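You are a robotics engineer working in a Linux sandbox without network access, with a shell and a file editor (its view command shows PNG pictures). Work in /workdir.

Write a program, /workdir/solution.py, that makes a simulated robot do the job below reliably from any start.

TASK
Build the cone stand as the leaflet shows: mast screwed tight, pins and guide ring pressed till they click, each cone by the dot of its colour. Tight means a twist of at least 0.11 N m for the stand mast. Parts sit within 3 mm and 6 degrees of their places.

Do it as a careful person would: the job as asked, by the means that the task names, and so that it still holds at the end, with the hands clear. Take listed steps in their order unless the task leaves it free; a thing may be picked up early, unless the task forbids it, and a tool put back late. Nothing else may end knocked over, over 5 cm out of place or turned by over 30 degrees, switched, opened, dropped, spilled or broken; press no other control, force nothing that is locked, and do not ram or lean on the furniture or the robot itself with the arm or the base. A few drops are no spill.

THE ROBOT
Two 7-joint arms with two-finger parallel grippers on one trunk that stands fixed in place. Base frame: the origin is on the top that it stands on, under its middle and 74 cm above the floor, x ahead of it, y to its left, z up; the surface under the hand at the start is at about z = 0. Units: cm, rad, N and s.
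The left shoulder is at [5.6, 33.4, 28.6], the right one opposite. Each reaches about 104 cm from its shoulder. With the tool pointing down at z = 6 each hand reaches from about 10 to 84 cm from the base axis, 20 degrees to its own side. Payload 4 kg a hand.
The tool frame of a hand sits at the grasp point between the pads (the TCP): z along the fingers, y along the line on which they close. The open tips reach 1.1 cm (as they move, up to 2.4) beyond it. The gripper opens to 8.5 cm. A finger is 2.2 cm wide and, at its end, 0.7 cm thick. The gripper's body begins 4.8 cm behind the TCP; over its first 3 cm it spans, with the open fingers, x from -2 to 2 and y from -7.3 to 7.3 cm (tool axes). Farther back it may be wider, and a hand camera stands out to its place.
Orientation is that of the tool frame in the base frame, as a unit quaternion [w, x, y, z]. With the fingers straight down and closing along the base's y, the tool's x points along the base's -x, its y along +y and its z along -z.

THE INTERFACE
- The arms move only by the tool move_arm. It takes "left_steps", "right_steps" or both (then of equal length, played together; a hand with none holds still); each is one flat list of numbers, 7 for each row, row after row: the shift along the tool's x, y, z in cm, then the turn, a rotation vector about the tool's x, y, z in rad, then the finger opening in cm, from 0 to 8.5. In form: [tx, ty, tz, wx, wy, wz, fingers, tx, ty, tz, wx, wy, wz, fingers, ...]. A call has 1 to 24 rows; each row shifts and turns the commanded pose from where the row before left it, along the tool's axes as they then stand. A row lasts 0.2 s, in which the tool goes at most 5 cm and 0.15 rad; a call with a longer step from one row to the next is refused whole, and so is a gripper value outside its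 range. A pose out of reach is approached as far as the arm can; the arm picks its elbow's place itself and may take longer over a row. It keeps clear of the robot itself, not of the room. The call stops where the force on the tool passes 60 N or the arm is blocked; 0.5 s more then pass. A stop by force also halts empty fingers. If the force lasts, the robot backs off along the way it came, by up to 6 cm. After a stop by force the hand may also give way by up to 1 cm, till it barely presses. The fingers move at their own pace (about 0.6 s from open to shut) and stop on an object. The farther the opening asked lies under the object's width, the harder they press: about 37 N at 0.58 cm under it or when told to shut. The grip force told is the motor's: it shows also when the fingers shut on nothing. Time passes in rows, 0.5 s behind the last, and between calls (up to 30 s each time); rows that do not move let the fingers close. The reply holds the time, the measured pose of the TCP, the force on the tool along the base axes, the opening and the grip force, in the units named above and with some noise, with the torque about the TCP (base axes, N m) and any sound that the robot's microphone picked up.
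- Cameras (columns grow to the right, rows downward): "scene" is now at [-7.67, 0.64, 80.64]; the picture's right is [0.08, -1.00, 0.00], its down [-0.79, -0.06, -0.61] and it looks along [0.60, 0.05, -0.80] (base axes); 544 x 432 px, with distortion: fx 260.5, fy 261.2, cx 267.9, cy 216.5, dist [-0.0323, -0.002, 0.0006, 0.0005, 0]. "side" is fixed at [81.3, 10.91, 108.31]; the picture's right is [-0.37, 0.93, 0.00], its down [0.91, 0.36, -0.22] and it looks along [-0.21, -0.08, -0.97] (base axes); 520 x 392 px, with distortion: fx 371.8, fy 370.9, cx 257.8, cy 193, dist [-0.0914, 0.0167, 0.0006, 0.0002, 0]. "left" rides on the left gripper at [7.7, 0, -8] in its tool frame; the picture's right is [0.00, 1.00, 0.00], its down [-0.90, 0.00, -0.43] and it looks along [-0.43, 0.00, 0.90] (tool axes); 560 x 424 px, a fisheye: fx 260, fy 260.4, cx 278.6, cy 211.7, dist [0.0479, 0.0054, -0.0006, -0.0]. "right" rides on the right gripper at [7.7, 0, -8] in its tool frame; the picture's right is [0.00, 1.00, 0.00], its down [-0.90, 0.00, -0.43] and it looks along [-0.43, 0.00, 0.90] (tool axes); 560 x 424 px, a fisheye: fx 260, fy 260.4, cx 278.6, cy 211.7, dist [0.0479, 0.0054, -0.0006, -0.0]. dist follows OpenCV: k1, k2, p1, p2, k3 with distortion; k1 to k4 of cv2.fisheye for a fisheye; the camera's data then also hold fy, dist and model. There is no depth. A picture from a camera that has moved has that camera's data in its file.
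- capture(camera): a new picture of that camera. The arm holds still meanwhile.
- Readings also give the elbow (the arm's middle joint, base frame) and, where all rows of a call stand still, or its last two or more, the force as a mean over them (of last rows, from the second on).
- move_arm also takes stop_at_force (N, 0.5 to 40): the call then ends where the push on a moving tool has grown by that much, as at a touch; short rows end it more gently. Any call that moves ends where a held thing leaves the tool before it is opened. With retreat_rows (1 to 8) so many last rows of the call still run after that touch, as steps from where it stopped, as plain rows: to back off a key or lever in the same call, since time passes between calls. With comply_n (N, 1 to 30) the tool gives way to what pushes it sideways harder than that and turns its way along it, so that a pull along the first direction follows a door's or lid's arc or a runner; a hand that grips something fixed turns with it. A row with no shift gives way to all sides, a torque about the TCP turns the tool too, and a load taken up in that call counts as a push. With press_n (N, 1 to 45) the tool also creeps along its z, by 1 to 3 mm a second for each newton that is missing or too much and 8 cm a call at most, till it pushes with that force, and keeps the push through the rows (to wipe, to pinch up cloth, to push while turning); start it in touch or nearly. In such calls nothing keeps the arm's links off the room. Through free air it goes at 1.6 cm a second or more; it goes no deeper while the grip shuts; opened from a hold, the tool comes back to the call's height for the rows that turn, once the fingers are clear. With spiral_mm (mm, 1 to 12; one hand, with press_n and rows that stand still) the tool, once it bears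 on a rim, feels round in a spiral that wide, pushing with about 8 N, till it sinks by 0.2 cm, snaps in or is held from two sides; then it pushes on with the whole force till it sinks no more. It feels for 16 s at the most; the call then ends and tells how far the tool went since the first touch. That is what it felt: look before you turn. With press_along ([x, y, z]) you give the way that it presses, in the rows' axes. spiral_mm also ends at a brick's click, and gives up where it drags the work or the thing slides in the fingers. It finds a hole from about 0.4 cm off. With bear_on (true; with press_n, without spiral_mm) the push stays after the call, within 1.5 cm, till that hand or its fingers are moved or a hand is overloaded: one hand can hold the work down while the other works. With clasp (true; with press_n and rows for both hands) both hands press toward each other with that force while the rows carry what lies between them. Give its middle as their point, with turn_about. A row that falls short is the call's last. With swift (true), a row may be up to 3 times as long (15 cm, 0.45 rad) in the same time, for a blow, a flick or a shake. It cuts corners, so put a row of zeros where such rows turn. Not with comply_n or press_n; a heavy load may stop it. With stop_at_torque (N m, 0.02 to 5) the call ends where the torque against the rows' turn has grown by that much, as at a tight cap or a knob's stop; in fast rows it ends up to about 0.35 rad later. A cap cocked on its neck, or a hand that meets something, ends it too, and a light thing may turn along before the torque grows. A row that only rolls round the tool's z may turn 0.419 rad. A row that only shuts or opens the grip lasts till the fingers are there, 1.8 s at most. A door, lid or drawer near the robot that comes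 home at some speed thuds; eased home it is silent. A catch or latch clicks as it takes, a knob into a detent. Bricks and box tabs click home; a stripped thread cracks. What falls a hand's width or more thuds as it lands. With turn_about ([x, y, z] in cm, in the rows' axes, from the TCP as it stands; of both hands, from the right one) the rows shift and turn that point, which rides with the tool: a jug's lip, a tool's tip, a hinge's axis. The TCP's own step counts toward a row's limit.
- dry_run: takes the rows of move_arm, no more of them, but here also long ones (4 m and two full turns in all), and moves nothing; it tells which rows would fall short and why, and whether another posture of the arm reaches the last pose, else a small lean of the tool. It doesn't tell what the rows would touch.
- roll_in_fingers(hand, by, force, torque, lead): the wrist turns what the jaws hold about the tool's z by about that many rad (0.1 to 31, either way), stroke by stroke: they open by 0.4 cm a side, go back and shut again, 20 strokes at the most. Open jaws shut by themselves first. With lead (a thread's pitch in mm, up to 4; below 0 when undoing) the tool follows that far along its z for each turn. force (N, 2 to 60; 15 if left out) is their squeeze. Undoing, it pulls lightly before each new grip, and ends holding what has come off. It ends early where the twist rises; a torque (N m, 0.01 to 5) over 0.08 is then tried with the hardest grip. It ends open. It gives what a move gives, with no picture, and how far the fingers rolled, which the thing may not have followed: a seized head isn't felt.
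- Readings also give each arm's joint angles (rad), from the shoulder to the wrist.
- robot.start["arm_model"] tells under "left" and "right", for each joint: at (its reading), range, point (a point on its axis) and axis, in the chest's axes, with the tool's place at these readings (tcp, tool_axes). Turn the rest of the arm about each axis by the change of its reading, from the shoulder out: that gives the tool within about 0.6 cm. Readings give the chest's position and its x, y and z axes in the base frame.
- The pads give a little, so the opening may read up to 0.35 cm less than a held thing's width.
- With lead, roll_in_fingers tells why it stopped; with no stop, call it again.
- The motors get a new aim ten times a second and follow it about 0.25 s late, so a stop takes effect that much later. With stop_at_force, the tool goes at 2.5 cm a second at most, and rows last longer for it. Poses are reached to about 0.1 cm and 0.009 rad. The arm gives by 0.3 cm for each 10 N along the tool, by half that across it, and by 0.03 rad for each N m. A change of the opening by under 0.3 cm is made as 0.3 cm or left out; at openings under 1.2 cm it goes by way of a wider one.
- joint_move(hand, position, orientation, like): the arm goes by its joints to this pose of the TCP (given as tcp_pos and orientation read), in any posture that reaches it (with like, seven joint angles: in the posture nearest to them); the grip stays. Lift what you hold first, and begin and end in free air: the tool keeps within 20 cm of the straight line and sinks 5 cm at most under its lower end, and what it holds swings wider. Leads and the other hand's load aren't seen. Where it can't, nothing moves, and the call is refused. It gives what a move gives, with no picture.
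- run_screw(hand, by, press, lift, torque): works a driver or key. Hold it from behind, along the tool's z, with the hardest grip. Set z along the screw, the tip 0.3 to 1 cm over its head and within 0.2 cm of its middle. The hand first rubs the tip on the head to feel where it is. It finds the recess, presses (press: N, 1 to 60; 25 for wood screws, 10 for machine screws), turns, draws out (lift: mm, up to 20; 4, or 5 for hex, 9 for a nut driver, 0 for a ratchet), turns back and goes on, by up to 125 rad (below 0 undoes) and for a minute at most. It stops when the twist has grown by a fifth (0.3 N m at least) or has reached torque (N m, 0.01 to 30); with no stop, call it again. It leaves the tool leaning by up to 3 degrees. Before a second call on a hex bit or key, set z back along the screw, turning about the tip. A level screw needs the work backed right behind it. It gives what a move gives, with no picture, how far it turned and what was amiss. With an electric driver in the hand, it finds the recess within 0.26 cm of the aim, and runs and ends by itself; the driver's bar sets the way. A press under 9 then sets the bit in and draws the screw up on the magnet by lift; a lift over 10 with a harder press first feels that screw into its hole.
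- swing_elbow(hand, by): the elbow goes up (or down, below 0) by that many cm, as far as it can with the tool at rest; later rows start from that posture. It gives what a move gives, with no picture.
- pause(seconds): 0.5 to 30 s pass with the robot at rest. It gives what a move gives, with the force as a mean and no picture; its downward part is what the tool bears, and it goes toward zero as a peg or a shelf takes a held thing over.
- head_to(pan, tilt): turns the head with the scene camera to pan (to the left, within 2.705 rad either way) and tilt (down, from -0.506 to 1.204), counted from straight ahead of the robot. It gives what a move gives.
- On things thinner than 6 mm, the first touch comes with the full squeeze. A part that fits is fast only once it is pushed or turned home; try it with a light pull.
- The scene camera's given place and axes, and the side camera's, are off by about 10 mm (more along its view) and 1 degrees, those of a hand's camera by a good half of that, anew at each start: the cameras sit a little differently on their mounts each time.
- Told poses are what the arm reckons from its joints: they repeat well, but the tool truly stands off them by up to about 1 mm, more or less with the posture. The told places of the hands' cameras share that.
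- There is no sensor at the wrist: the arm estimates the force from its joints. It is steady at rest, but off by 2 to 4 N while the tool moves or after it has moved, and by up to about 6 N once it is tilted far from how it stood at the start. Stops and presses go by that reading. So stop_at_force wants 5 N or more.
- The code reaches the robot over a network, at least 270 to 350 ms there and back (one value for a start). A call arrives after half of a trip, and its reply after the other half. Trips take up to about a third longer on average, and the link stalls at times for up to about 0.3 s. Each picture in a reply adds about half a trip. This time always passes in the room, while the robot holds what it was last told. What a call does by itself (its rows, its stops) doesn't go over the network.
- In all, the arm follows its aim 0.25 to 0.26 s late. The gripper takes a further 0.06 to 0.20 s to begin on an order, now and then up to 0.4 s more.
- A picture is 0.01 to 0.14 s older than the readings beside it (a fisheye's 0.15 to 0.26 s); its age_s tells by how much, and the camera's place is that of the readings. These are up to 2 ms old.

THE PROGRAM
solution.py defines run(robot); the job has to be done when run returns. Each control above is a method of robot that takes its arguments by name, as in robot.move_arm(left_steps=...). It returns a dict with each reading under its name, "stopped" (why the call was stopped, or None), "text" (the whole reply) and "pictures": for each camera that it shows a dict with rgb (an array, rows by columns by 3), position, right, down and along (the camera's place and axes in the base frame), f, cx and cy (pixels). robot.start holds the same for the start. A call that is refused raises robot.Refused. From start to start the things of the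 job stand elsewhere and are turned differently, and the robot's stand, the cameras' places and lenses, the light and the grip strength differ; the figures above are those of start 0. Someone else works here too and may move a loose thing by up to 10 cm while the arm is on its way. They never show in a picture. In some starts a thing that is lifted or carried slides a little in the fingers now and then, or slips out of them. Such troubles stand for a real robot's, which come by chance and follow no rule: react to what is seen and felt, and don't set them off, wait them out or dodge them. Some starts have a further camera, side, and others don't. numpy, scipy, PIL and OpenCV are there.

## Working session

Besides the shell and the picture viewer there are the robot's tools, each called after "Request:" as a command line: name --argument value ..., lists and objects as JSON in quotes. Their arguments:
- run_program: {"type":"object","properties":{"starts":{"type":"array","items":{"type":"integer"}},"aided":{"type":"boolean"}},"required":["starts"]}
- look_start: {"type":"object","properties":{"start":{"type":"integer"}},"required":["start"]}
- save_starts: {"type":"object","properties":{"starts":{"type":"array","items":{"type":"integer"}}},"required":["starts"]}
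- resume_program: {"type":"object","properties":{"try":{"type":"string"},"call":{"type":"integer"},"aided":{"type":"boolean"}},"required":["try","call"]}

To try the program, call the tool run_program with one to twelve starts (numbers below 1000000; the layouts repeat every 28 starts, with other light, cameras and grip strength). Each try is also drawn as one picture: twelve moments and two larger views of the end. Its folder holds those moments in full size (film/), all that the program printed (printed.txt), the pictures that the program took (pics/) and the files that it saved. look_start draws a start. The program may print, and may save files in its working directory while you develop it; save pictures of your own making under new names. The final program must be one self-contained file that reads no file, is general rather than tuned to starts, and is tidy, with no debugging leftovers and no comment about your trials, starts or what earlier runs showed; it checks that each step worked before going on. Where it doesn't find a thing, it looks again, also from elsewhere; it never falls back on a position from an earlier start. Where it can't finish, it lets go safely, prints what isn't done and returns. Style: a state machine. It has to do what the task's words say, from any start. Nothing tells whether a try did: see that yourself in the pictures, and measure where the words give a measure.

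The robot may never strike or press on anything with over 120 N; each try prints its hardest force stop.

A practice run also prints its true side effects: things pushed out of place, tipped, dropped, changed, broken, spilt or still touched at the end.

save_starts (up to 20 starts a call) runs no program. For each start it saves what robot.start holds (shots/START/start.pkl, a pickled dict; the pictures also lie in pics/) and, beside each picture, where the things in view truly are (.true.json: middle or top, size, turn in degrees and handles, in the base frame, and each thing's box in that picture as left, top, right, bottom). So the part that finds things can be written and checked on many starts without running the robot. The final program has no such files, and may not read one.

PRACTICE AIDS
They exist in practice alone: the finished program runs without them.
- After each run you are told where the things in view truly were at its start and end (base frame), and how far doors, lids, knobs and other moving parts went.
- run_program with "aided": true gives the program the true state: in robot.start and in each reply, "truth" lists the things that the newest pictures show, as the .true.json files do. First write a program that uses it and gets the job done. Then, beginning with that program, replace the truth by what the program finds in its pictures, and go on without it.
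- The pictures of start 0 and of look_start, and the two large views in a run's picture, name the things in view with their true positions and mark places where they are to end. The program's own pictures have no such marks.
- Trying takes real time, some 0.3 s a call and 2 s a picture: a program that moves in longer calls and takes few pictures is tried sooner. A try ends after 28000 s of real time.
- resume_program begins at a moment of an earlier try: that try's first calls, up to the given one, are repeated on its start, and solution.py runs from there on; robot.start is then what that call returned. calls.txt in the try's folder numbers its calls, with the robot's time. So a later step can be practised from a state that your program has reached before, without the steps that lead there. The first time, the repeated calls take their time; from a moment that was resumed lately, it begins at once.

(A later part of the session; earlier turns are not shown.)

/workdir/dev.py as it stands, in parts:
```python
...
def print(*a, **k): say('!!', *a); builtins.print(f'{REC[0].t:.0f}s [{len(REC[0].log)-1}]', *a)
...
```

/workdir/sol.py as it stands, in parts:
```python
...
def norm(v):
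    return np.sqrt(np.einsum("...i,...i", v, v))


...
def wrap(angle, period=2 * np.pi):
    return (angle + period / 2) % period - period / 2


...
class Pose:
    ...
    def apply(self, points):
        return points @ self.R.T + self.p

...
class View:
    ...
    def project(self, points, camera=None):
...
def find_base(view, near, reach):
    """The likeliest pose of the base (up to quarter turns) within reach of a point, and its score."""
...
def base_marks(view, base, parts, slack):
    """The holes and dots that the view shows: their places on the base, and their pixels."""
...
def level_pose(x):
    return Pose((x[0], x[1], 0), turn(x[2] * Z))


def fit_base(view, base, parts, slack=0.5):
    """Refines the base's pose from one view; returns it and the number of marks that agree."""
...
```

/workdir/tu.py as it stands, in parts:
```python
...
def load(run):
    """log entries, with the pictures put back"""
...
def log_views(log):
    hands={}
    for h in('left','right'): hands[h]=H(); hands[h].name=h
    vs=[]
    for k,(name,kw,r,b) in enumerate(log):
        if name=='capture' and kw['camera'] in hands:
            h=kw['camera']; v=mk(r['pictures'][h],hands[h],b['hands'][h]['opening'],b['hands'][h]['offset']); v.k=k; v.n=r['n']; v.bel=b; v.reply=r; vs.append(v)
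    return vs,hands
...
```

```bash
cd /workdir; grep -v "fit_resting" runs/015_start45/dev.txt | awk '/choose pin/{n++} n>=1' | cut -c1-200 | head -100
```

```text
   384s [156] cpu  1.4 choose pin at [67.46, 34.24, 5.15] left cost 1.7 lean 0 -> [56.83, -1.9, 0.6]
   395s [161] cpu  0.3 approach [67.47, 34.17, 5.15]
   408s [168] cpu  0.0 grasp op 0.8 in hand [-0.03, 0.01, 4.42] axis [0.001, -0.002, -1.0] base [49.76, -1.73, 0.0] 43.7
   414s [170] cpu  0.1 carry 
      fit fit_load pin x1 share 0.00 moved [0.0, 0.0, 0.0] [-0.0, -0.0, -0.0] ERR [-0.01, 0.05, -0.12] tilt 0/0
      fit fit_load pin x2 share 1.00 moved [0.02, 0.0, 0.17] [0.0, -0.1, -0.0] ERR [0.0, 0.05, 0.05] tilt 0/0
   419s [174] cpu  0.5 examine op 0.8 in hand [-0.02, 0.02, 4.25] axis [-0.001, -0.004, -1.0] base [49.77, -1.95, 0.0] 43.7
      [175]     at [0.03, -0.01, 2.43] ax [-0.003, 0.003] F [1.6, 0.6, 1.9] op 0.8
   420s [175] cpu  0.0 align 
      [176]  {'stop_at_force': 6} touch  at [0.01, 0.04, 1.23] ax [0.003, -0.002] F [0.2, 0.0, -0.5] op 0.8
   423s [176] cpu  0.0 insert 
      [177]  {'press_n': 16}  snap at [0.03, 0.02, 0.73] ax [0.001, -0.003] F [-5.2, 5.3, 15.0] op 0.8
   425s [177] cpu  0.0 click 
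   429s [179] cpu  0.0 release 
      fit check_seat pin x1 share 1.00 moved [0.01, 0.0, -0.01] [0.4, 0.3, -0.0] ERR [0.02, -0.05, -0.01] tilt 0/1
   429s [180] cpu  0.1 verify base [49.72, -1.96, 0.0] 43.7
   429s [180] cpu  0.9 choose pin at [70.62, 31.51, 5.2] left cost 1.9 lean 0 -> [49.57, -9.03, 0.6]
   440s [185] cpu  0.3 approach [70.59, 31.37, 5.2]
   451s [190] cpu  0.0 grasp op 0.8 in hand [0.03, -0.0, 4.46] axis [-0.0, 0.0, -1.0] base [49.72, -1.96, 0.0] 43.7
   459s [193] cpu  1.1 carry 
      fit fit_load pin x1 share 0.00 moved [0.0, 0.0, 0.0] [-0.0, 0.0, 0.0] ERR [0.05, -0.03, -0.01] tilt 0/0
      fit fit_load pin x2 share 1.00 moved [0.03, 0.04, -0.05] [-0.2, 0.2, -0.0] ERR [0.1, 0.01, -0.06] tilt 0/0
   472s [198] cpu  3.6 examine op 0.8 in hand [-0.02, 0.0, 4.51] axis [-0.005, -0.001, -1.0] base [49.75, -1.87, 0.0] 43.8
      [199]     at [-0.05, 0.0, 2.47] ax [0.004, 0.004] F [0.6, 0.2, 1.5] op 0.8
   474s [199] cpu  0.0 align 
      [200]  {'stop_at_force': 6} touch  at [-0.04, -0.06, 1.35] ax [0.004, 0.008] F [1.7, -0.6, 0.0] op 0.8
   477s [200] cpu  0.0 insert 
      [201]  {'press_n': 16}   at [0.02, -0.03, 1.0] ax [-0.0, -0.003] F [-0.5, 5.1, 16.6] op 0.8
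      [202]  {'press_n': 24}  snap at [0.05, -0.03, 0.53] ax [-0.0, -0.003] F [-4.0, 9.4, 23.0] op 0.8
   481s [202] cpu  0.0 click 
   485s [204] cpu  0.0 release 
      fit check_seat pin x1 share 1.00 moved [0.02, 0.0, -0.01] [0.3, 0.3, -0.0] ERR [0.08, 0.03, -0.01] tilt 0/1
   485s [205] cpu  0.1 verify base [49.7, -1.88, 0.0] 43.7
   485s [205] cpu  1.1 choose pin at [73.76, 28.56, 5.2] left cost 3.0 lean 7 -> [49.87, 5.19, 0.6]
   511s [212] cpu  4.9 approach [73.77, 28.52, 5.2]
   522s [218] cpu  0.0 grasp op 0.76 in hand [0.48, 0.0, 4.27] axis [-0.123, -0.0, -0.992] base [49.7, -1.88, 0.0] 43.7
   526s [220] cpu  0.0 carry 
      fit fit_load pin x1 share 1.00 moved [0.02, -0.0, -0.01] [-0.0, -0.1, 0.0] ERR [-0.05, -0.05, -0.04] tilt 0/0
   526s [221] cpu  0.1 examine op 0.76 in hand [0.49, 0.01, 4.27] axis [-0.123, -0.002, -0.992] base [49.76, -1.92, 0.0] 43.7
      [222]     at [0.03, 0.02, 2.51] ax [-0.005, 0.002] F [0.2, 0.2, 0.8] op 0.76
   528s [222] cpu  0.0 align 
      [223]  {'stop_at_force': 6} touch  at [0.06, 0.03, 1.76] ax [-0.006, 0.0] F [1.2, -0.1, 0.9] op 0.76
      [224]  {'stop_at_force': 8} touch  at [0.0, -0.02, 1.69] ax [-0.006, 0.0] F [-0.2, -0.7, 0.6] op 0.76
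      [225]  {'press_n': 12}   at [-0.05, 0.01, 1.1] ax [-0.003, 0.001] F [-4.1, 1.2, 12.2] op 0.76
      [226]  {'stop_at_force': 6} touch snap at [0.02, 0.02, 0.75] ax [-0.006, 0.0] F [0.9, 0.4, -4.1] op 0.76
   535s [226] cpu  0.0 insert 
      [227]  {'press_n': 16}   at [0.03, 0.0, 0.59] ax [-0.005, 0.002] F [-4.0, 2.0, 14.9] op 0.76
      [228]  {'press_n': 24}   at [0.04, -0.0, 0.59] ax [-0.005, 0.002] F [-6.6, 4.1, 24.4] op 0.76
      [229]  {'press_n': 31}   at [0.04, -0.0, 0.59] ax [-0.005, 0.002] F [-8.3, 5.3, 29.9] op 0.76
      [230]  {'press_n': 38}   at [0.04, -0.01, 0.59] ax [-0.004, 0.004] F [-10.6, 5.8, 39.1] op 0.76
      [231]  {'press_n': 45}   at [0.04, -0.01, 0.59] ax [-0.007, 0.003] F [-12.1, 7.0, 44.5] op 0.76
   546s [231] cpu  0.0 click 
!! click: the pin does not click
      [232]  {'stop_at_force': 12} touch  
   547s [232] cpu  0.0 recover 
   549s [234] cpu  0.1 carry 
      fit base_in mast x1 share 0.20 moved [0.16, -0.07, 0.0] [-0.0, -0.0, 0.0] ERR [0.02, 1.82, -1.9] tilt 0/10
   549s [235] cpu  0.1 examine op 0.76 in hand [0.49, 0.01, 4.27] axis [-0.123, -0.002, -0.992] base [49.76, -1.92, 0.0] 43.7
!! examine: the base is not where it was
   549s [235] cpu  0.0 recover 
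   579s [249] cpu  0.8 relocate base [56.86, 7.05, 0.0] 3.3 leaflet [20.5, 19.0, 0.0] 51
   594s [254] cpu  0.5 carry 
      fit base_in mast x1 share 0.00 moved [0.0, -0.01, -0.0] [-0.0, -0.0, 0.0] ERR [2.56, -0.46, -1.7] tilt 0/11
   594s [255] cpu  0.1 examine op 0.76 in hand [0.49, 0.01, 4.27] axis [-0.123, -0.002, -0.992] base [56.86, 7.05, 0.0] 3.3
!! examine: the base is not where it was
   594s [255] cpu  0.0 recover 
      [257]    pop 
      [264]    thud 
   636s [276] cpu  1.3 relocate base [56.86, 7.05, 0.0] 3.3 leaflet [20.5, 19.0, 0.0] 51
!! relocate: the base is not to be seen
   640s [277] cpu  0.0 recover 
   673s [295] cpu  1.4 relocate base [65.94, 12.39, 0.0] -23.5 leaflet [20.5, 19.0, 0.0] 51
   684s [299] cpu  0.1 carry 
      fit base_in mast x1 share 0.00 moved [0.01, -0.0, -0.0] [-0.0, -0.0, -0.0] ERR [20.64, -62.71, -0.0] tilt 0/0
   684s [300] cpu  0.1 examine op 0.76 in hand [0.49, 0.01, 4.27] axis [-0.123, -0.002, -0.992] base [65.94, 12.39, 0.0] -23.5
!! examine: the base is not where it was
   686s [301] cpu  0.0 recover 
   721s [318] cpu  1.2 relocate base [69.89, 20.39, 0.0] 2.6 leaflet [20.5, 19.0, 0.0] 51
   726s [320] cpu  0.0 carry 
!! carry: the pin can't be brought to its place in this grasp
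   726s [320] cpu  0.0 recover 
   726s [320] cpu  0.0 carry 
!! carry: the pin can't be brought to its place in this grasp
   726s [320] cpu  0.0 recover 
   726s [320] cpu  0.0 carry 
!! carry: the pin can't be brought to its place in this grasp
      [323]  {'stop_at_force': 6} touch  
      [324]  {'stop_at_force': 8} touch  
   740s [326] cpu  0.1 put_back 
!! Not done: pin, pin, holder, holder, holder, holder, green cone, blue cone, red cone, yellow cone, guide ring
   744s [328] cpu  0.1 give_up 
```

```bash
cd /workdir; head -12 runs/015_start28/dev.txt | cut -c1-200; ls runs/015_start28/pics | head -30; cat src/b_vision.py
```

```text
    21s [10] cpu  1.0 overlook base [59.75, 2.75, 0.0] 67.0 leaflet [17.5, -1.0, 0.0] 90
    49s [28] cpu  1.4 calibrate base [59.75, 2.75, 0.0] 67.0 leaflet [17.5, -1.0, 0.0] 90
!! calibrate: the left camera does not make out the base
    49s [28] cpu  0.0 recover 
    59s [34] cpu  1.0 overlook base [59.75, 2.75, 0.0] 69.6 leaflet [17.5, 0.0, 0.0] 91
    88s [52] cpu  1.4 calibrate base [59.75, 2.75, 0.0] 69.6 leaflet [17.5, 0.0, 0.0] 91
!! calibrate: the left camera does not make out the base
    88s [52] cpu  0.0 recover 
    98s [58] cpu  0.9 overlook base [59.75, 2.75, 0.0] 69.6 leaflet [17.5, 0.0, 0.0] 91
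   126s [76] cpu  1.4 calibrate base [59.75, 2.75, 0.0] 69.6 leaflet [17.5, 0.0, 0.0] 91
!! calibrate: the left camera does not make out the base
   126s [76] cpu  0.0 recover 
000_left.json
000_left.png
000_right.json
000_right.png
000_scene.json
000_scene.png
000_side.json
000_side.png
012_scene.json
012_scene.png
016_left.json
016_left.png
020_left.json
020_left.png
023_left.json
023_left.png
027_left.json
027_left.png
031_left.json
031_left.png
034_left.json
034_left.png
042_scene.json
042_scene.png
046_left.json
046_left.png
050_left.json
050_left.png
053_left.json
053_left.png


# ---------------------------------------------------------------------------- pictures

class View:
    """A picture with its camera. A hand camera's view also knows the tool's pose."""

    def __init__(self, picture, hand=None, tool=None, opening=None):
        self.rgb = picture["rgb"].astype(np.float32)
        self.focal = vec(picture["f"], picture.get("fy", picture["f"]))
        self.centre = vec(picture["cx"], picture["cy"])
        self.dist = np.r_[picture.get("dist", []), np.zeros(5)]
        self.fisheye = picture.get("model") == "fisheye"
        self.camera = told_camera(picture)
        self.hand, self.tool, self.opening = hand, tool, opening
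        self.looks = {}
        self.usable = np.ones(self.rgb.shape[:2], np.uint8)
        if hand is not None:
            self.remount(hand.mount)

    def remount(self, mount):
        """Places the camera by this pose on the tool and masks the gripper out."""
        self.camera = self.tool @ mount
        self.usable[:] = 0
        cv2.circle(self.usable, tuple(int(c) for c in self.centre), int(1.1 * self.focal[0]), 1, -1)
        self.mask_gripper(self.tool, self.opening)

    def mask_gripper(self, tool, opening):
        usable = self.without([tool.apply(corners) for corners in gripper_hulls(opening)])
        self.usable = cv2.erode(usable, np.ones((3, 3), np.uint8))

    def without(self, bodies):
        """The usable pixels that none of these convex bodies covers."""
        mask = self.usable.copy()
        for corners in bodies:
            if np.all(self.camera.local(corners)[:, 2] > -3):
                cv2.fillConvexPoly(mask, cv2.convexHull(self.project(corners).astype(np.int32)), 0)
        return mask

    def project(self, points, camera=None):
        q = (camera or self.camera).local(points)
        k, r = self.dist, norm(q[..., :2]) + 1e-12
        if self.fisheye:
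            t = np.arctan2(r, q[..., 2])
            s = t * t
            m = q[..., :2] * (t * (1 + s * (k[0] + s * (k[1] + s * (k[2] + s * k[3])))) / r)[..., None]
        else:
            depth = np.maximum(q[..., 2], r / 1.8)
            x, y = q[..., 0] / depth, q[..., 1] / depth
            s = x * x + y * y
            gain = 1 + s * (k[0] + s * (k[1] + s * k[4]))
            m = np.stack([x * gain + 2 * k[2] * x * y + k[3] * (s + 2 * x * x),
                          y * gain + k[2] * (s + 2 * y * y) + 2 * k[3] * x * y], -1)
        return m * self.focal + self.centre

    def rays(self, pixels):
        m, k = (pixels - self.centre) / self.focal, self.dist
        t = d = norm(m)
        for _ in range(8):
            t = d / (1 + t * t * (k[0] + t * t * k[1]))
        t = t if self.fisheye else np.arctan(t)
        return np.c_[unit(m) * np.sin(t)[:, None], np.cos(t)] @ self.camera.R.T

    def pixel_size(self, point):
        return norm(point - self.camera.p) / self.focal[0]

    @staticmethod
    def read(image, pixels, method=cv2.INTER_LINEAR):
        """The image's values at any array of pixel positions; zero outside it."""
        flat = pixels.reshape(-1, 2).astype(np.float32)
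        padded = np.vstack([flat, np.zeros((1024 - len(flat) % 1024, 2), np.float32)])
        values = cv2.remap(image, padded.reshape(-1, 1024, 2), None, method)
        return values.reshape(-1, *image.shape[2:])[:len(flat)].reshape(
            pixels.shape[:-1] + image.shape[2:])

    def shows(self, pixels):
        return self.read(self.usable, pixels, cv2.INTER_NEAREST) > 0

    def look(self, name):
        """For each pixel, from 0 to 1, how much it looks like this material."""
        if not self.looks:
            self.looks = material_maps(self.rgb)
        return self.looks[name]


def told_camera(picture):
    u, _, v = np.linalg.svd(np.array([picture["right"], picture["down"], picture["along"]]).T)
    return Pose(picture["position"], u @ v)


def material_maps(rgb):
    smooth = cv2.GaussianBlur(rgb, (0, 0), 0.7)
    log = np.log(smooth + 8)
    red, blue = log[..., 0] - log[..., 1], log[..., 2] - log[..., 1]
    value = smooth.max(-1) / np.percentile(smooth.max(-1), 90)
    chroma = np.maximum(np.maximum(red, blue), 0) - np.minimum(np.minimum(red, blue), 0)
    slope = np.sqrt(sum(np.sum(np.gradient(smooth, axis=axis) ** 2, -1) for axis in (0, 1)))
    maps = {
        "edge": cv2.GaussianBlur(slope / (slope + 20), (0, 0), 1.2),
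        "purple": ramp(red + blue, 0.12, 0.35) * ramp(red - blue, -0.4, -0.2)
        * ramp(red - blue + 0.7 * ramp(value, 0.4, 0.9), 0.75, 0.5),
        "red": ramp(red, 0.2, 0.5) * ramp(0.22 * red - blue, -0.04, 0.04)
        * ramp(0.7 * red + blue, -0.05, 0.1),
        "yellow": ramp(-blue, 0.3, 0.55) * ramp(-0.4 * blue - red, -0.03, 0.08) * ramp(red, -0.2, -0.05),
        "green": ramp(-np.maximum(red, blue), 0.1, 0.28),
        "blue": ramp(blue, 0.18, 0.33) * ramp(-red, -0.08, 0.05) * ramp(blue + 0.6 * red, -0.05, 0.06),
        "dark": ramp(value, 0.72, 0.45) * ramp(chroma * np.sqrt(np.minimum(value, 0.3) / 0.3), 0.3, 0.18),
        "steel": ramp(chroma, 0.32, 0.18),
        "table": ramp(blue - red, 0.1, 0.2) * ramp(-red, 0.04, 0.1) * ramp(blue, -0.12, -0.04),
        "white": ramp(value, 0.5, 0.75) * ramp(chroma, 0.3, 0.18),
    }
    return {name: image.astype(np.float32) for name, image in maps.items()}


def hidden(eye, points, parts, skip=None):
    """Whether any of these parts stands between the eye and the points."""
    covered = np.zeros(len(points), bool)
    if not len(points):
        return covered
    rays = unit(points - eye)
    for part in parts:
        if norm(np.cross(rays, part.centre - eye)).min() < part.kind.length / 2 + 2.5:
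            for solid in part.kind.solids:
                if solid is not skip:
                    covered |= solid.crossed(part.pose.local(eye), part.pose.local(points),
                                             skin=0.02 if skip else -0.08)
    return covered


def peak(scores, offsets):
    """Place and height of each row's maximum, between the samples."""
    i = np.arange(len(scores))
    k = scores[:, 1:-1].argmax(1) + 1
    a, b, c = scores[i, k - 1], scores[i, k], scores[i, k + 1]
    shift = np.clip((a - c) / np.minimum(2 * (a - 2 * b + c), -1e-9), -1, 1)
    return offsets[k] + shift * (offsets[1] - offsets[0]), b


# ---------------------------------------------------------------------------- finding the base

def find_base(view, near, reach):
    """The likeliest pose of the base (up to quarter turns) within reach of a point, and its score."""
    cell = 0.25
    steps = np.arange(-reach - 12, reach + 12, cell)
    xs, ys = near[0] + steps, near[1] + steps
    grid = np.stack(np.broadcast_arrays(xs[:, None], ys, BASE_TOP), -1)
    pixels = view.project(grid)
    shown = view.shows(pixels)
    plate = view.read(view.rgb.min(-1), pixels)
    closed = cv2.morphologyEx(plate, cv2.MORPH_CLOSE, np.ones((9, 9), np.uint8))
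    spots = ramp(1 - plate / (closed + 1), 0.08, 0.35) * shown
    spots = cv2.GaussianBlur(cv2.dilate(spots, np.ones((3, 3), np.uint8)), (0, 0), 1.2)
    plain = view.read(view.look("white"), pixels) * shown - spots
    within = norm((grid - near)[..., :2]) < reach
    between = np.vstack([r * heading(angles(4)) for r in (3.5, 5.5, 7.5)] + [3.0 * CORNERS])

    def total(image, offsets):
        return sum(np.roll(image, tuple(-np.rint(o[:2] / cell).astype(int)), (0, 1))
                   for o in offsets) / len(offsets)

    best = (-1.0, None)
    for yaw in np.arange(0, np.pi / 2, 0.045):
        R = turn(yaw * Z)
        score = total(spots, np.vstack([HOLES, DOTS]) @ R.T) * np.maximum(total(plain, between @ R.T), 0)
        i, j = np.unravel_index((score * within).argmax(), score.shape)
        if score[i, j] > best[0]:
            best = (score[i, j], Pose((xs[i], ys[j], 0), R))
    return best[1], best[0]


def base_marks(view, base, parts, slack):
    """The holes and dots that the view shows: their places on the base, and their pixels."""
    out = heading(angles(32))
    design = np.c_[out[:, :2], np.ones(32)]
    marks, pixels = [], []
    for mark, radius in [(m, HOLE_RADIUS) for m in HOLES] + [(m, DOT_RADIUS) for m in DOTS]:
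        centre = base.apply(mark)
        rim = centre + (radius + 0.15) * out
        free = view.shows(view.project(rim)) & ~hidden(view.camera.p, rim, parts)
        if free.mean() < 0.7:
            continue
        tolerance = max(0.03, 0.4 * view.pixel_size(centre))
        for window in (slack, 0.3, 0.22):
            radii = np.linspace(max(radius - window, 0.02), radius + window, 41)
            values = view.read(view.rgb, view.project(centre + out[:, None] * radii[:, None])).min(-1)
            sigma = 0.6 * view.pixel_size(centre) / (radii[1] - radii[0])
            edge, _ = peak(gaussian_filter1d(values, sigma, order=1, mode="nearest"), radii)
            weight = free.astype(float)
            for _ in range(6):
                circle = np.linalg.lstsq(design * weight[:, None], edge * weight, rcond=None)[0]
                error = edge - design @ circle
                weight = free / np.sqrt(1 + (error / tolerance) ** 4)
            centre = centre + vec(circle[0], circle[1], 0)
        contrast = np.median(values[free, -1] - values[free, 0])
        if (np.mean(free & (abs(error) < 1.5 * tolerance)) > 0.62 and contrast > 12
                and abs(circle[2] - radius) < 0.06 + tolerance):
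            marks.append(mark)
            pixels.append(view.project(centre))
    return np.array(marks).reshape(-1, 3), np.array(pixels).reshape(-1, 2)


def level_pose(x):
    return Pose((x[0], x[1], 0), turn(x[2] * Z))


def fit_base(view, base, parts, slack=0.5):
    """Refines the base's pose from one view; returns it and the number of marks that agree."""
    agree = 0
    for window in (slack, 0.3):
        marks, pixels = base_marks(view, base, parts, window)
        if len(marks) < 2:
            return base, 0

        def residuals(x):
            return np.r_[(view.project(level_pose(x).apply(marks)) - pixels).ravel(), 40 * (x[2] - base.yaw)]

        fit = least_squares(residuals, [*base.p[:2], base.yaw], loss="soft_l1", f_scale=0.3)
        base, agree = level_pose(fit.x), int(np.sum(norm(fit.fun[:-1].reshape(-1, 2)) < 1.5))
    return base, agree


def fit_mount(views, sightings, base):
    """Solves for the camera's place on the tool and the base's pose; also gives each view's error."""
    def mount(x):
        return CAMERA_MOUNT @ Pose(x[3:6], turn(x[6:9]))

    def errors(x):
        return [view.project(level_pose(x).apply(marks), view.tool @ mount(x)) - pixels
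                for view, (marks, pixels) in zip(views, sightings)]

    def residuals(x):
        return np.r_[np.vstack(errors(x)).ravel(), 0.3 * x[3:6] / 0.6, 0.3 * x[6:9] / 0.015]

    x = least_squares(residuals, np.r_[base.p[:2], base.yaw, np.zeros(6)],
                      loss="soft_l1", f_scale=0.4, x_scale=[1, 1, 0.1, 1, 1, 1, 0.05, 0.05, 0.05]).x
    return mount(x), level_pose(x), [np.median(norm(e)) for e in errors(x)]


def dot_colours(views, base):
    """The colour of the dot at each corner, as the best one-to-one match over the views."""
    hues = dict(zip(COLOURS, heading(np.radians([0, 55, 125, 220]))))
    tints = np.zeros((4, 3))
    for view in views:
        pixels = view.project(base.apply(DOTS[:, None] + 0.3 * CORNERS))
        colour = view.read(view.rgb, pixels).mean(1) * view.shows(pixels).all(1)[:, None]
        tints += colour @ heading(angles(3))
    return max(itertools.permutations(COLOURS),
               key=lambda order: sum(unit(tint) @ hues[c] for tint, c in zip(tints, order)))


# ---------------------------------------------------------------------------- finding parts

def image_normals(view, points, tangents):
    pixels = view.project(points)
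    along = unit(view.project(points + 0.02 * tangents) - pixels)
    return pixels, np.stack([along[:, 1], -along[:, 0]], -1)


def edge_strength(view, pixels, normals, offsets):
    """Relative colour gradient along each normal, and the pixels that it was read at."""
    line = pixels[:, None] + normals[:, None] * offsets[..., None]
    colours = view.read(view.rgb, line)
    slope = norm(gaussian_filter1d(colours, 1.3, axis=1, order=1, mode="nearest"))
    return slope, line


def solid_edges(view, part, solid, others, window):
    """Silhouette points of a piece with the offset (px) and weight of the nearest fitting edge."""
    eye, pose = view.camera.p, part.pose
    points, tangents, outward = solid.outline(pose.local(eye), 3 * view.pixel_size(pose.at(solid.middle)))
    points, tangents, outward = pose.apply(points), tangents @ pose.R.T, outward @ pose.R.T
    pixels, normals = image_normals(view, points, tangents)
    normals *= np.sign(np.sum((view.project(points + 0.02 * outward) - pixels) * normals, -1))[:, None]
    keep = view.shows(pixels) & view.shows(pixels + 2.5 * normals) & view.shows(pixels - 2.5 * normals)
    keep[keep] = ~(hidden(eye, points[keep], others) | hidden(eye, points[keep], [part], solid))
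    points, pixels, normals = points[keep], pixels[keep], normals[keep]
    offsets = np.arange(-window - 3, window + 3.1, 0.5)
    slope, line = edge_strength(view, pixels, normals, offsets)
    match = view.read(view.look(solid.look), line)
    inner, outer = np.roll(match, 4, 1), np.roll(match, -4, 1)
    fitting = inner if solid.look == "steel" else inner * ramp(inner - outer, -0.35, 0.4)
    if solid.look == "dark":
        grey = view.read(view.rgb, line).max(-1)
        fitting = inner * ramp(np.roll(grey, -4, 1) / (np.roll(grey, 4, 1) + 5), 1.0, 1.3)
    prior = np.exp(-0.5 * (offsets / (0.7 * window)) ** 2) * (abs(offsets) <= window)
    scores = slope / (slope + 25) * (0.18 + 0.82 * fitting) * prior * view.shows(line)
    rough, strength = peak(scores, offsets)
    exact, _ = peak(slope * (abs(offsets - rough[:, None]) < 1.3), offsets)
    return points, normals, exact, ramp(strength, 0.04, 0.16)


def wire_edges(view, part, others, window):
    """The same for the middle lines of the guide ring's hoop and spokes."""
    points = part.pose.apply(WIRES)
    pixels, normals = image_normals(view, points, np.vstack([np.cross(Z, HOOP), SPOKES]) @ part.pose.R.T)
    keep = view.shows(pixels + 4 * normals) & view.shows(pixels - 4 * normals)
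    keep[keep] = ~hidden(view.camera.p, points[keep], others + [part])
    points, pixels, normals = points[keep], pixels[keep], normals[keep]
    offsets = np.arange(-window - 2, window + 2.1, 0.5)
    half = (WIRE_RADIUS / view.pixel_size(points))[:, None]
    sides = [edge_strength(view, pixels, normals, offsets + side * half)[0] for side in (-1, 1)]
    slope = np.sqrt(sides[0] * sides[1])
    place, strength = peak(slope / (slope + 25) * np.exp(-0.5 * (offsets / window) ** 2), offsets)
    return points, normals, place, 0.5 * ramp(strength, 0.04, 0.16)


def part_edges(view, part, others, window):
    """Measured edges of a part, piece by piece; the last entry tells true edges from lines."""
    found = [(*solid_edges(view, part, solid, others, window), 1.0)
             for solid in part.kind.solids if solid.look]
    if part.kind is RING:
        found.append((*wire_edges(view, part, others, window), 0.0))
    return found


def fit_part(views, kind, pose, others, spread, frame=np.eye(3), windows=(7, 4, 2.5, 2)):
    """Moves a part's outline onto the edges in the views.

    spread gives the expected shift along and turn about the axes of frame. Returns the
    part and the share of its visible outline that lies on an edge.
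    """
    part, start = Part(kind, pose), pose
    pivot = pose.at(kind.grip_height)
    stiffness = np.diag(0.5 / np.r_[spread, 0.25]) ** 2
    x = np.zeros(7)
    for window in windows:
        rows, offsets, weights = [], [], []
        for view in views:
            for points, normals, offset, weight, swell in part_edges(view, part, others, window):
                pixels, arm = view.project(points), points - pivot - frame @ x[:3]
                moves = [axis + 0 * arm for axis in frame.T] + [np.cross(axis, arm) for axis in frame.T]
                rates = [np.sum((view.project(points + 1e-3 * m) - pixels) * normals, -1) * 1e3 for m in moves]
                rows.append(np.c_[np.array(rates).T, np.full(len(points), swell)])
                offsets.append(offset - swell * x[6])
                weights.append(weight)
        rows, offsets, weights = np.vstack(rows), np.concatenate(offsets), np.concatenate(weights)
        if len(offsets) < 8:
            return part, 0.0
        step = np.zeros(7)
        for scale in np.geomspace(window, max(0.5, window / 5), 6):
            w = 0.3 * weights / (1 + ((offsets - rows @ step) / scale) ** 2) ** 2
            step = np.linalg.solve(rows.T @ (w[:, None] * rows) + stiffness,
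                                   rows.T @ (w * offsets) - stiffness @ x)
        x += step
        part = Part(kind, start.turned(frame @ x[3:6], pivot).shifted(frame @ x[:3]))
    return part, float(np.mean((weights > 0.2) & (abs(offsets - rows @ step) < 1.1)))


def filling(view, part, others):
    """How much of a part's main piece is in sight, and how much of that has its colour."""
    solid = part.kind.solids[0]
    points = part.pose.apply(solid.inside)
    pixels = view.project(points)
    seen = view.shows(pixels) & ~hidden(view.camera.p, points, others)
    share = seen.mean()
    seen &= ~hidden(view.camera.p, points, [part], solid)
    return share, float(view.read(view.look(solid.look), pixels)[seen].mean()) if seen.any() else 0.0
```

```bash
cd /workdir; cat mont.py; cat tu.py; python mont.py v.png 3 0.8 runs/015_start28/pics/0{16,20,23,27,31,34}_left.png
```

```text
import sys,cv2,numpy as np
# mont.py out cols scale files...
out,cols,sc=sys.argv[1],int(sys.argv[2]),float(sys.argv[3])
ims=[cv2.resize(cv2.imread(f),None,fx=sc,fy=sc,interpolation=cv2.INTER_CUBIC if sc>1 else cv2.INTER_AREA) for f in sys.argv[4:]]
H=max(i.shape[0] for i in ims);W=max(i.shape[1] for i in ims)
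ims=[cv2.copyMakeBorder(i,0,H-i.shape[0],0,W-i.shape[1],0) for i in ims]
while len(ims)%cols: ims.append(np.zeros_like(ims[0]))
cv2.imwrite(out,np.vstack([np.hstack(ims[i:i+cols]) for i in range(0,len(ims),cols)]))
import pickle,glob,json,sys,time
from sol import *
class H:  # stand-in for a hand
    def __init__(s): s.mount=CAMERA_MOUNT
def qR(q): return Rotation.from_quat([q[1],q[2],q[3],q[0]]).as_matrix()
OFF={'left':vec(0.019,-0.013,0.022),'right':vec(-0.074,-0.1,-0.096)}
def mk(pic,hand,opening,off):
    t=told_camera(pic).shifted(-off)@CAMERA_MOUNT.inverse()
    return View(pic,hand,t,opening)
def old(f,h,hand,op=None):
    pic,r=pickle.load(open(f,'rb')); return mk(pic,hand,r.get(h+'_opening',8.5) if op is None else op,OFF[h])
def start(s):
    d=pickle.load(open(f'shots/{s}/start.pkl','rb')); V={}
    for c,p in d['pictures'].items():
        if c in('left','right'): V[c]=View(p,H(),Pose(d[c+'_tcp_pos'],qR(d[c+'_orientation'])),8.5)
        else: V[c]=View(p)
    th={}
    for f in glob.glob(f'shots/{s}/pics/*.true.json'):
        for t in json.load(open(f))['things']: th[(t['name'],tuple(t['centre']))]=t
    return d,V,list(th.values())
def draw(v,parts,others=(),sc=2,mask=True,box=None):
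    im=np.clip(v.rgb*(1 if not mask else (0.75+0.25*v.usable[...,None]))+(0 if not mask else (1-v.usable[...,None])*np.array([0,40,0])),0,255).astype(np.uint8)
    im=cv2.resize(im,None,fx=sc,fy=sc,interpolation=cv2.INTER_CUBIC)
    allp=[]
    for p in parts:
        for pts,n,o,w,sw in part_edges(v,p,[q for q in list(parts)+list(others) if q is not p],2):
            u=v.project(pts); allp.append(u)
            for a,oo,ww in zip(u,o,w):
                cv2.circle(im,tuple(((a+0.5)*sc*8-4).astype(int)),6,(0,255,0) if ww>0.2 and abs(oo)<1.1 else (255,0,0),-1,shift=3)
    if box and allp and len(np.vstack(allp)):
        c=(np.vstack(allp).min(0)+np.vstack(allp).max(0))/2*sc
        im=cv2.getRectSubPix(im,(box,box),tuple(map(float,c)))
    return im
def save(ims,cols,f='v.png'):
    Hh=max(i.shape[0] for i in ims);W=max(i.shape[1] for i in ims)
    ims=[cv2.copyMakeBorder(i,0,Hh-i.shape[0],0,W-i.shape[1],0) for i in ims]
    while len(ims)%cols: ims.append(np.zeros_like(ims[0]))
    cv2.imwrite(f,np.vstack([np.hstack(ims[i:i+cols]) for i in range(0,len(ims),cols)])[:,:,::-1])
def hands0():
    out={}
    for h in ('left','right'):
        hd=H(); vs=[old(f'runs/004_start0/cal_{h}_{i}.pkl',h,hd) for i in range(9)]
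        b,sc=find_base(vs[0]); b,n=fit_base(vs[0],b,[])
        m,b,e=fit_mount(vs,[base_marks(v,b,[],0.6) for v in vs],b); hd.mount=m; out[h]=hd
    return out
def truth_parts(th):
    out=[]
    for t in th:
        n=t['name']; c=vec(*t['centre'])
        if 'rayon' in n: out.append(Part(CONES[n.split()[0]],Pose(c-5*Z)))
        elif 'holder' in n: out.append(Part(HOLDER,Pose(c-2.1*Z)))
        elif 'pin' in n: out.append(Part(PIN,Pose(c-4.4*Z)))
        elif 'ring' in n: out.append(Part(RING,Pose(c-1.35*Z,turn(np.radians(t['yaw'])*Z))))
        elif 'mast' in n:
            a=heading(np.radians(t['yaw'])-np.pi/2); a=a if abs(t['yaw'])>20 else -a; out.append(Part(MAST,Pose(c-10.6*a,turn(swing(Z,a)))))
    return out
def mounts0():
    out={}
    for h,m in pickle.load(open('mounts0.pkl','rb')).items():
        out[h]=H(); out[h].mount=m
    return out
def profile_view(v,part,rmax=3.0,res=0.01,pad=0.8):
    """picture resampled on the plane through the axis that faces the camera"""
    e=part.pose.local(v.camera.p); side=heading(bearing(e)+np.pi/2)
    hs=np.arange(part.kind.length+pad,-pad,-res); rs=np.arange(-rmax,rmax,res)
    pts=hs[:,None,None]*Z+rs[None,:,None]*side
    im=np.clip(255*(v.read(v.rgb,v.project(part.pose.apply(pts)),cv2.INTER_CUBIC).clip(0,255)/255)**0.6,0,255).astype(np.uint8).copy()
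    for s in part.kind.solids:
        for sg in(-1,1):
            cv2.polylines(im,[np.c_[(sg*s.r+rmax)/res,(hs[0]-s.h)/res].astype(np.int32)],False,(255,0,0),1)
    return im
import os
def pics_of(run):
    out=[]
    for f in sorted(glob.glob(f'runs/{run}/pics/*.png'),key=lambda f:int(os.path.basename(f).split('_')[0])):
        n,c=os.path.basename(f)[:-4].split('_')
        p=json.load(open(f[:-4]+'.json')); p['rgb']=cv2.imread(f)[:,:,::-1].copy(); out.append((int(n),c,p))
    return out
def raw_views(run,s,count=None):
    d,V,th=start(s); hands={}; off={}
    for h in('left','right'):
        hands[h]=H(); hands[h].name=h
        off[h]=told_camera(d['pictures'][h]).p-(Pose(d[h+'_tcp_pos'],qR(d[h+'_orientation']))@CAMERA_MOUNT).p
    vs=[]
    for n,c,p in pics_of(run):
        if n and c in hands:
            v=mk(p,hands[c],8.5,off[c]); v.n=n; vs.append(v)
            if len(vs)==count: break
    return vs,hands,th
def load(run):
    """log entries, with the pictures put back"""
    log=pickle.load(open(f'runs/{run}/log.pkl','rb')); pics=[x for x in pics_of(run) if x[0]>0]
    i=0
    for e in log[1:]:
        if e[0]=='capture' and not isinstance(e[2],str):
            c=e[1]['camera']
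            while pics[i][1]!=c: i+=1
            e[2]['pictures'][c]['rgb']=pics[i][2]['rgb']; e[2]['n']=pics[i][0]; i+=1
    return log
def log_views(log):
    hands={}
    for h in('left','right'): hands[h]=H(); hands[h].name=h
    vs=[]
    for k,(name,kw,r,b) in enumerate(log):
        if name=='capture' and kw['camera'] in hands:
            h=kw['camera']; v=mk(r['pictures'][h],hands[h],b['hands'][h]['opening'],b['hands'][h]['offset']); v.k=k; v.n=r['n']; v.bel=b; v.reply=r; vs.append(v)
    return vs,hands
def true_things(s): return start(s%28)[2]
def calibrated(run,s=None):
    s=int(run.split('start')[1]) if s is None else s
    log=load(run); vs,hands=log_views(log); th=true_things(s)
    T=[t for t in th if 'base' in t['name']][0]; base=level_pose([*T['centre'][:2],np.radians(T['yaw'])])
    for h,hd in hands.items():
        cv=[v for v in vs if v.hand is hd and v.bel['state']=='calibrate']; sg=[]
        for v in cv:
            b,sc=find_base(v,base.p,4); b=level_pose([*b.p[:2],base.yaw+wrap(b.yaw-base.yaw,np.pi/2)])
            sg.append(base_marks(v,fit_base(v,b,[])[0],[],0.4))
        hd.mount,b,e=fit_mount(cv,sg,base)
    for v in vs: v.remount(v.hand.mount)
    return log,vs,b,th
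_tp=truth_parts
def cached(r):
    f=f'cache/{r}.pkl'
    if not os.path.exists(f):
        os.makedirs('cache',exist_ok=True)
        log,vs,base,th=calibrated('014_start'+r)
        pickle.dump(([(v.reply['pictures'][v.hand.name],v.hand.name,(v.hand.mount.p,v.hand.mount.R),(v.tool.p,v.tool.R),v.opening,v.bel['state']) for v in vs],(base.p,base.R),vs[-1].bel['leaflet'],th),open(f,'wb'))
    raw,base,leaf,th=pickle.load(open(f,'rb')); vs=[]
    for pic,h,m,t,op,st in raw:
        hd=H(); hd.name=h; hd.mount=Pose(*m); v=View(pic,hd,Pose(*t),op); v.state=st; vs.append(v)
    base=Pose(*base); aim=lambda v: v.tool.apply(CAMERA_MOUNT.p+34*vec(-0.3,0,0.954))
    cal=[v for v in vs if v.state=='calibrate']; sv=sorted([v for v in vs if v.state=='survey'],key=lambda v:norm(aim(v)-base.p))
    return cal,sv,base,Pose(*leaf),truth_parts(th)
```

View /workdir/v.png

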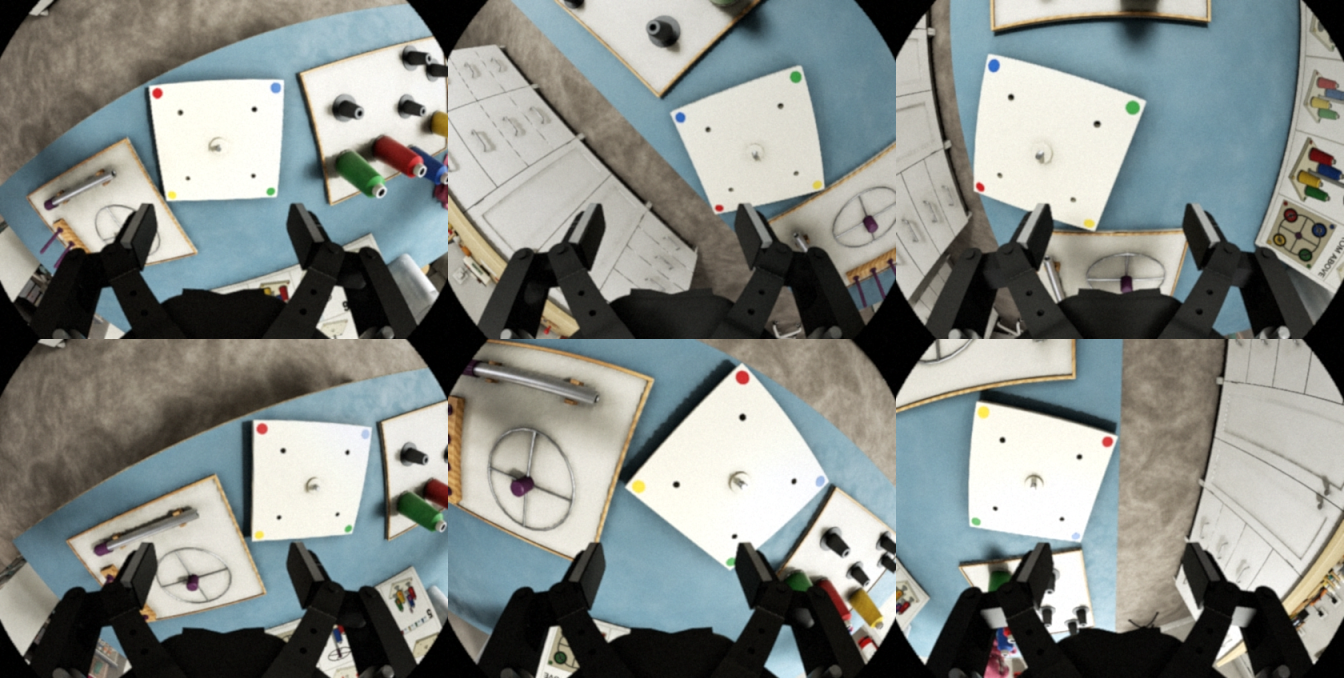

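```bash
cd /workdir; export OMP_NUM_THREADS=1 OPENBLAS_NUM_THREADS=1; cat > t19.py <<'E'
from tu import *
log=load('015_start28'); vs,hands=log_views(log)
base=Pose(*vs[0].bel['base'])
for v in vs[:6]:
    b,sc=find_base(v,base.p,13); b=level_pose([*b.p[:2],base.yaw+wrap(b.yaw-base.yaw,np.pi/2)])
    m,px=base_marks(v,b,[],0.5)
    b2,n=fit_base(v,b,[])
    m2,px2=base_marks(v,b2,[],0.3)
    print(b.p.round(2),np.degrees(b.yaw).round(1),round(sc,2),len(m),n,b2.p.round(2),np.degrees(b2.yaw).round(1),len(m2), norm(v.project(b2.apply(m2))-px2).round(1))
E
python t19.py
```

```text
[60.    3.75  0.  ] 72.2 0.86 7 1 [59.85  3.76  0.  ] 70.3 8 [3.5 3.  1.  3.3 3.4 3.4 2.9 4.7]
[60.75  2.75  0.  ] 72.2 0.85 6 0 [60.89  2.84  0.  ] 71.3 8 [2.7 3.2 3.4 2.3 3.7 5.5 4.9 2.3]
[59.75  3.5   0.  ] 67.0 0.76 5 0 [59.74  3.34  0.  ] 68.9 6 [4.4 6.1 4.4 2.1 4.  2.9]
[60.25  4.25  0.  ] 72.2 0.77 6 1 [59.98  4.    0.  ] 70.5 6 [3.  3.6 4.1 0.3 3.5 2.5]
[59.75  3.75  0.  ] 67.0 0.76 3 0 [59.73  3.76  0.  ] 70.4 6 [4.8 3.3 5.  5.8 7.1 4.3]
[60.25  3.    0.  ] 67.0 0.81 5 1 [60.48  2.85  0.  ] 69.8 7 [0.8 2.1 3.9 4.2 2.7 2.4 5.4]
```

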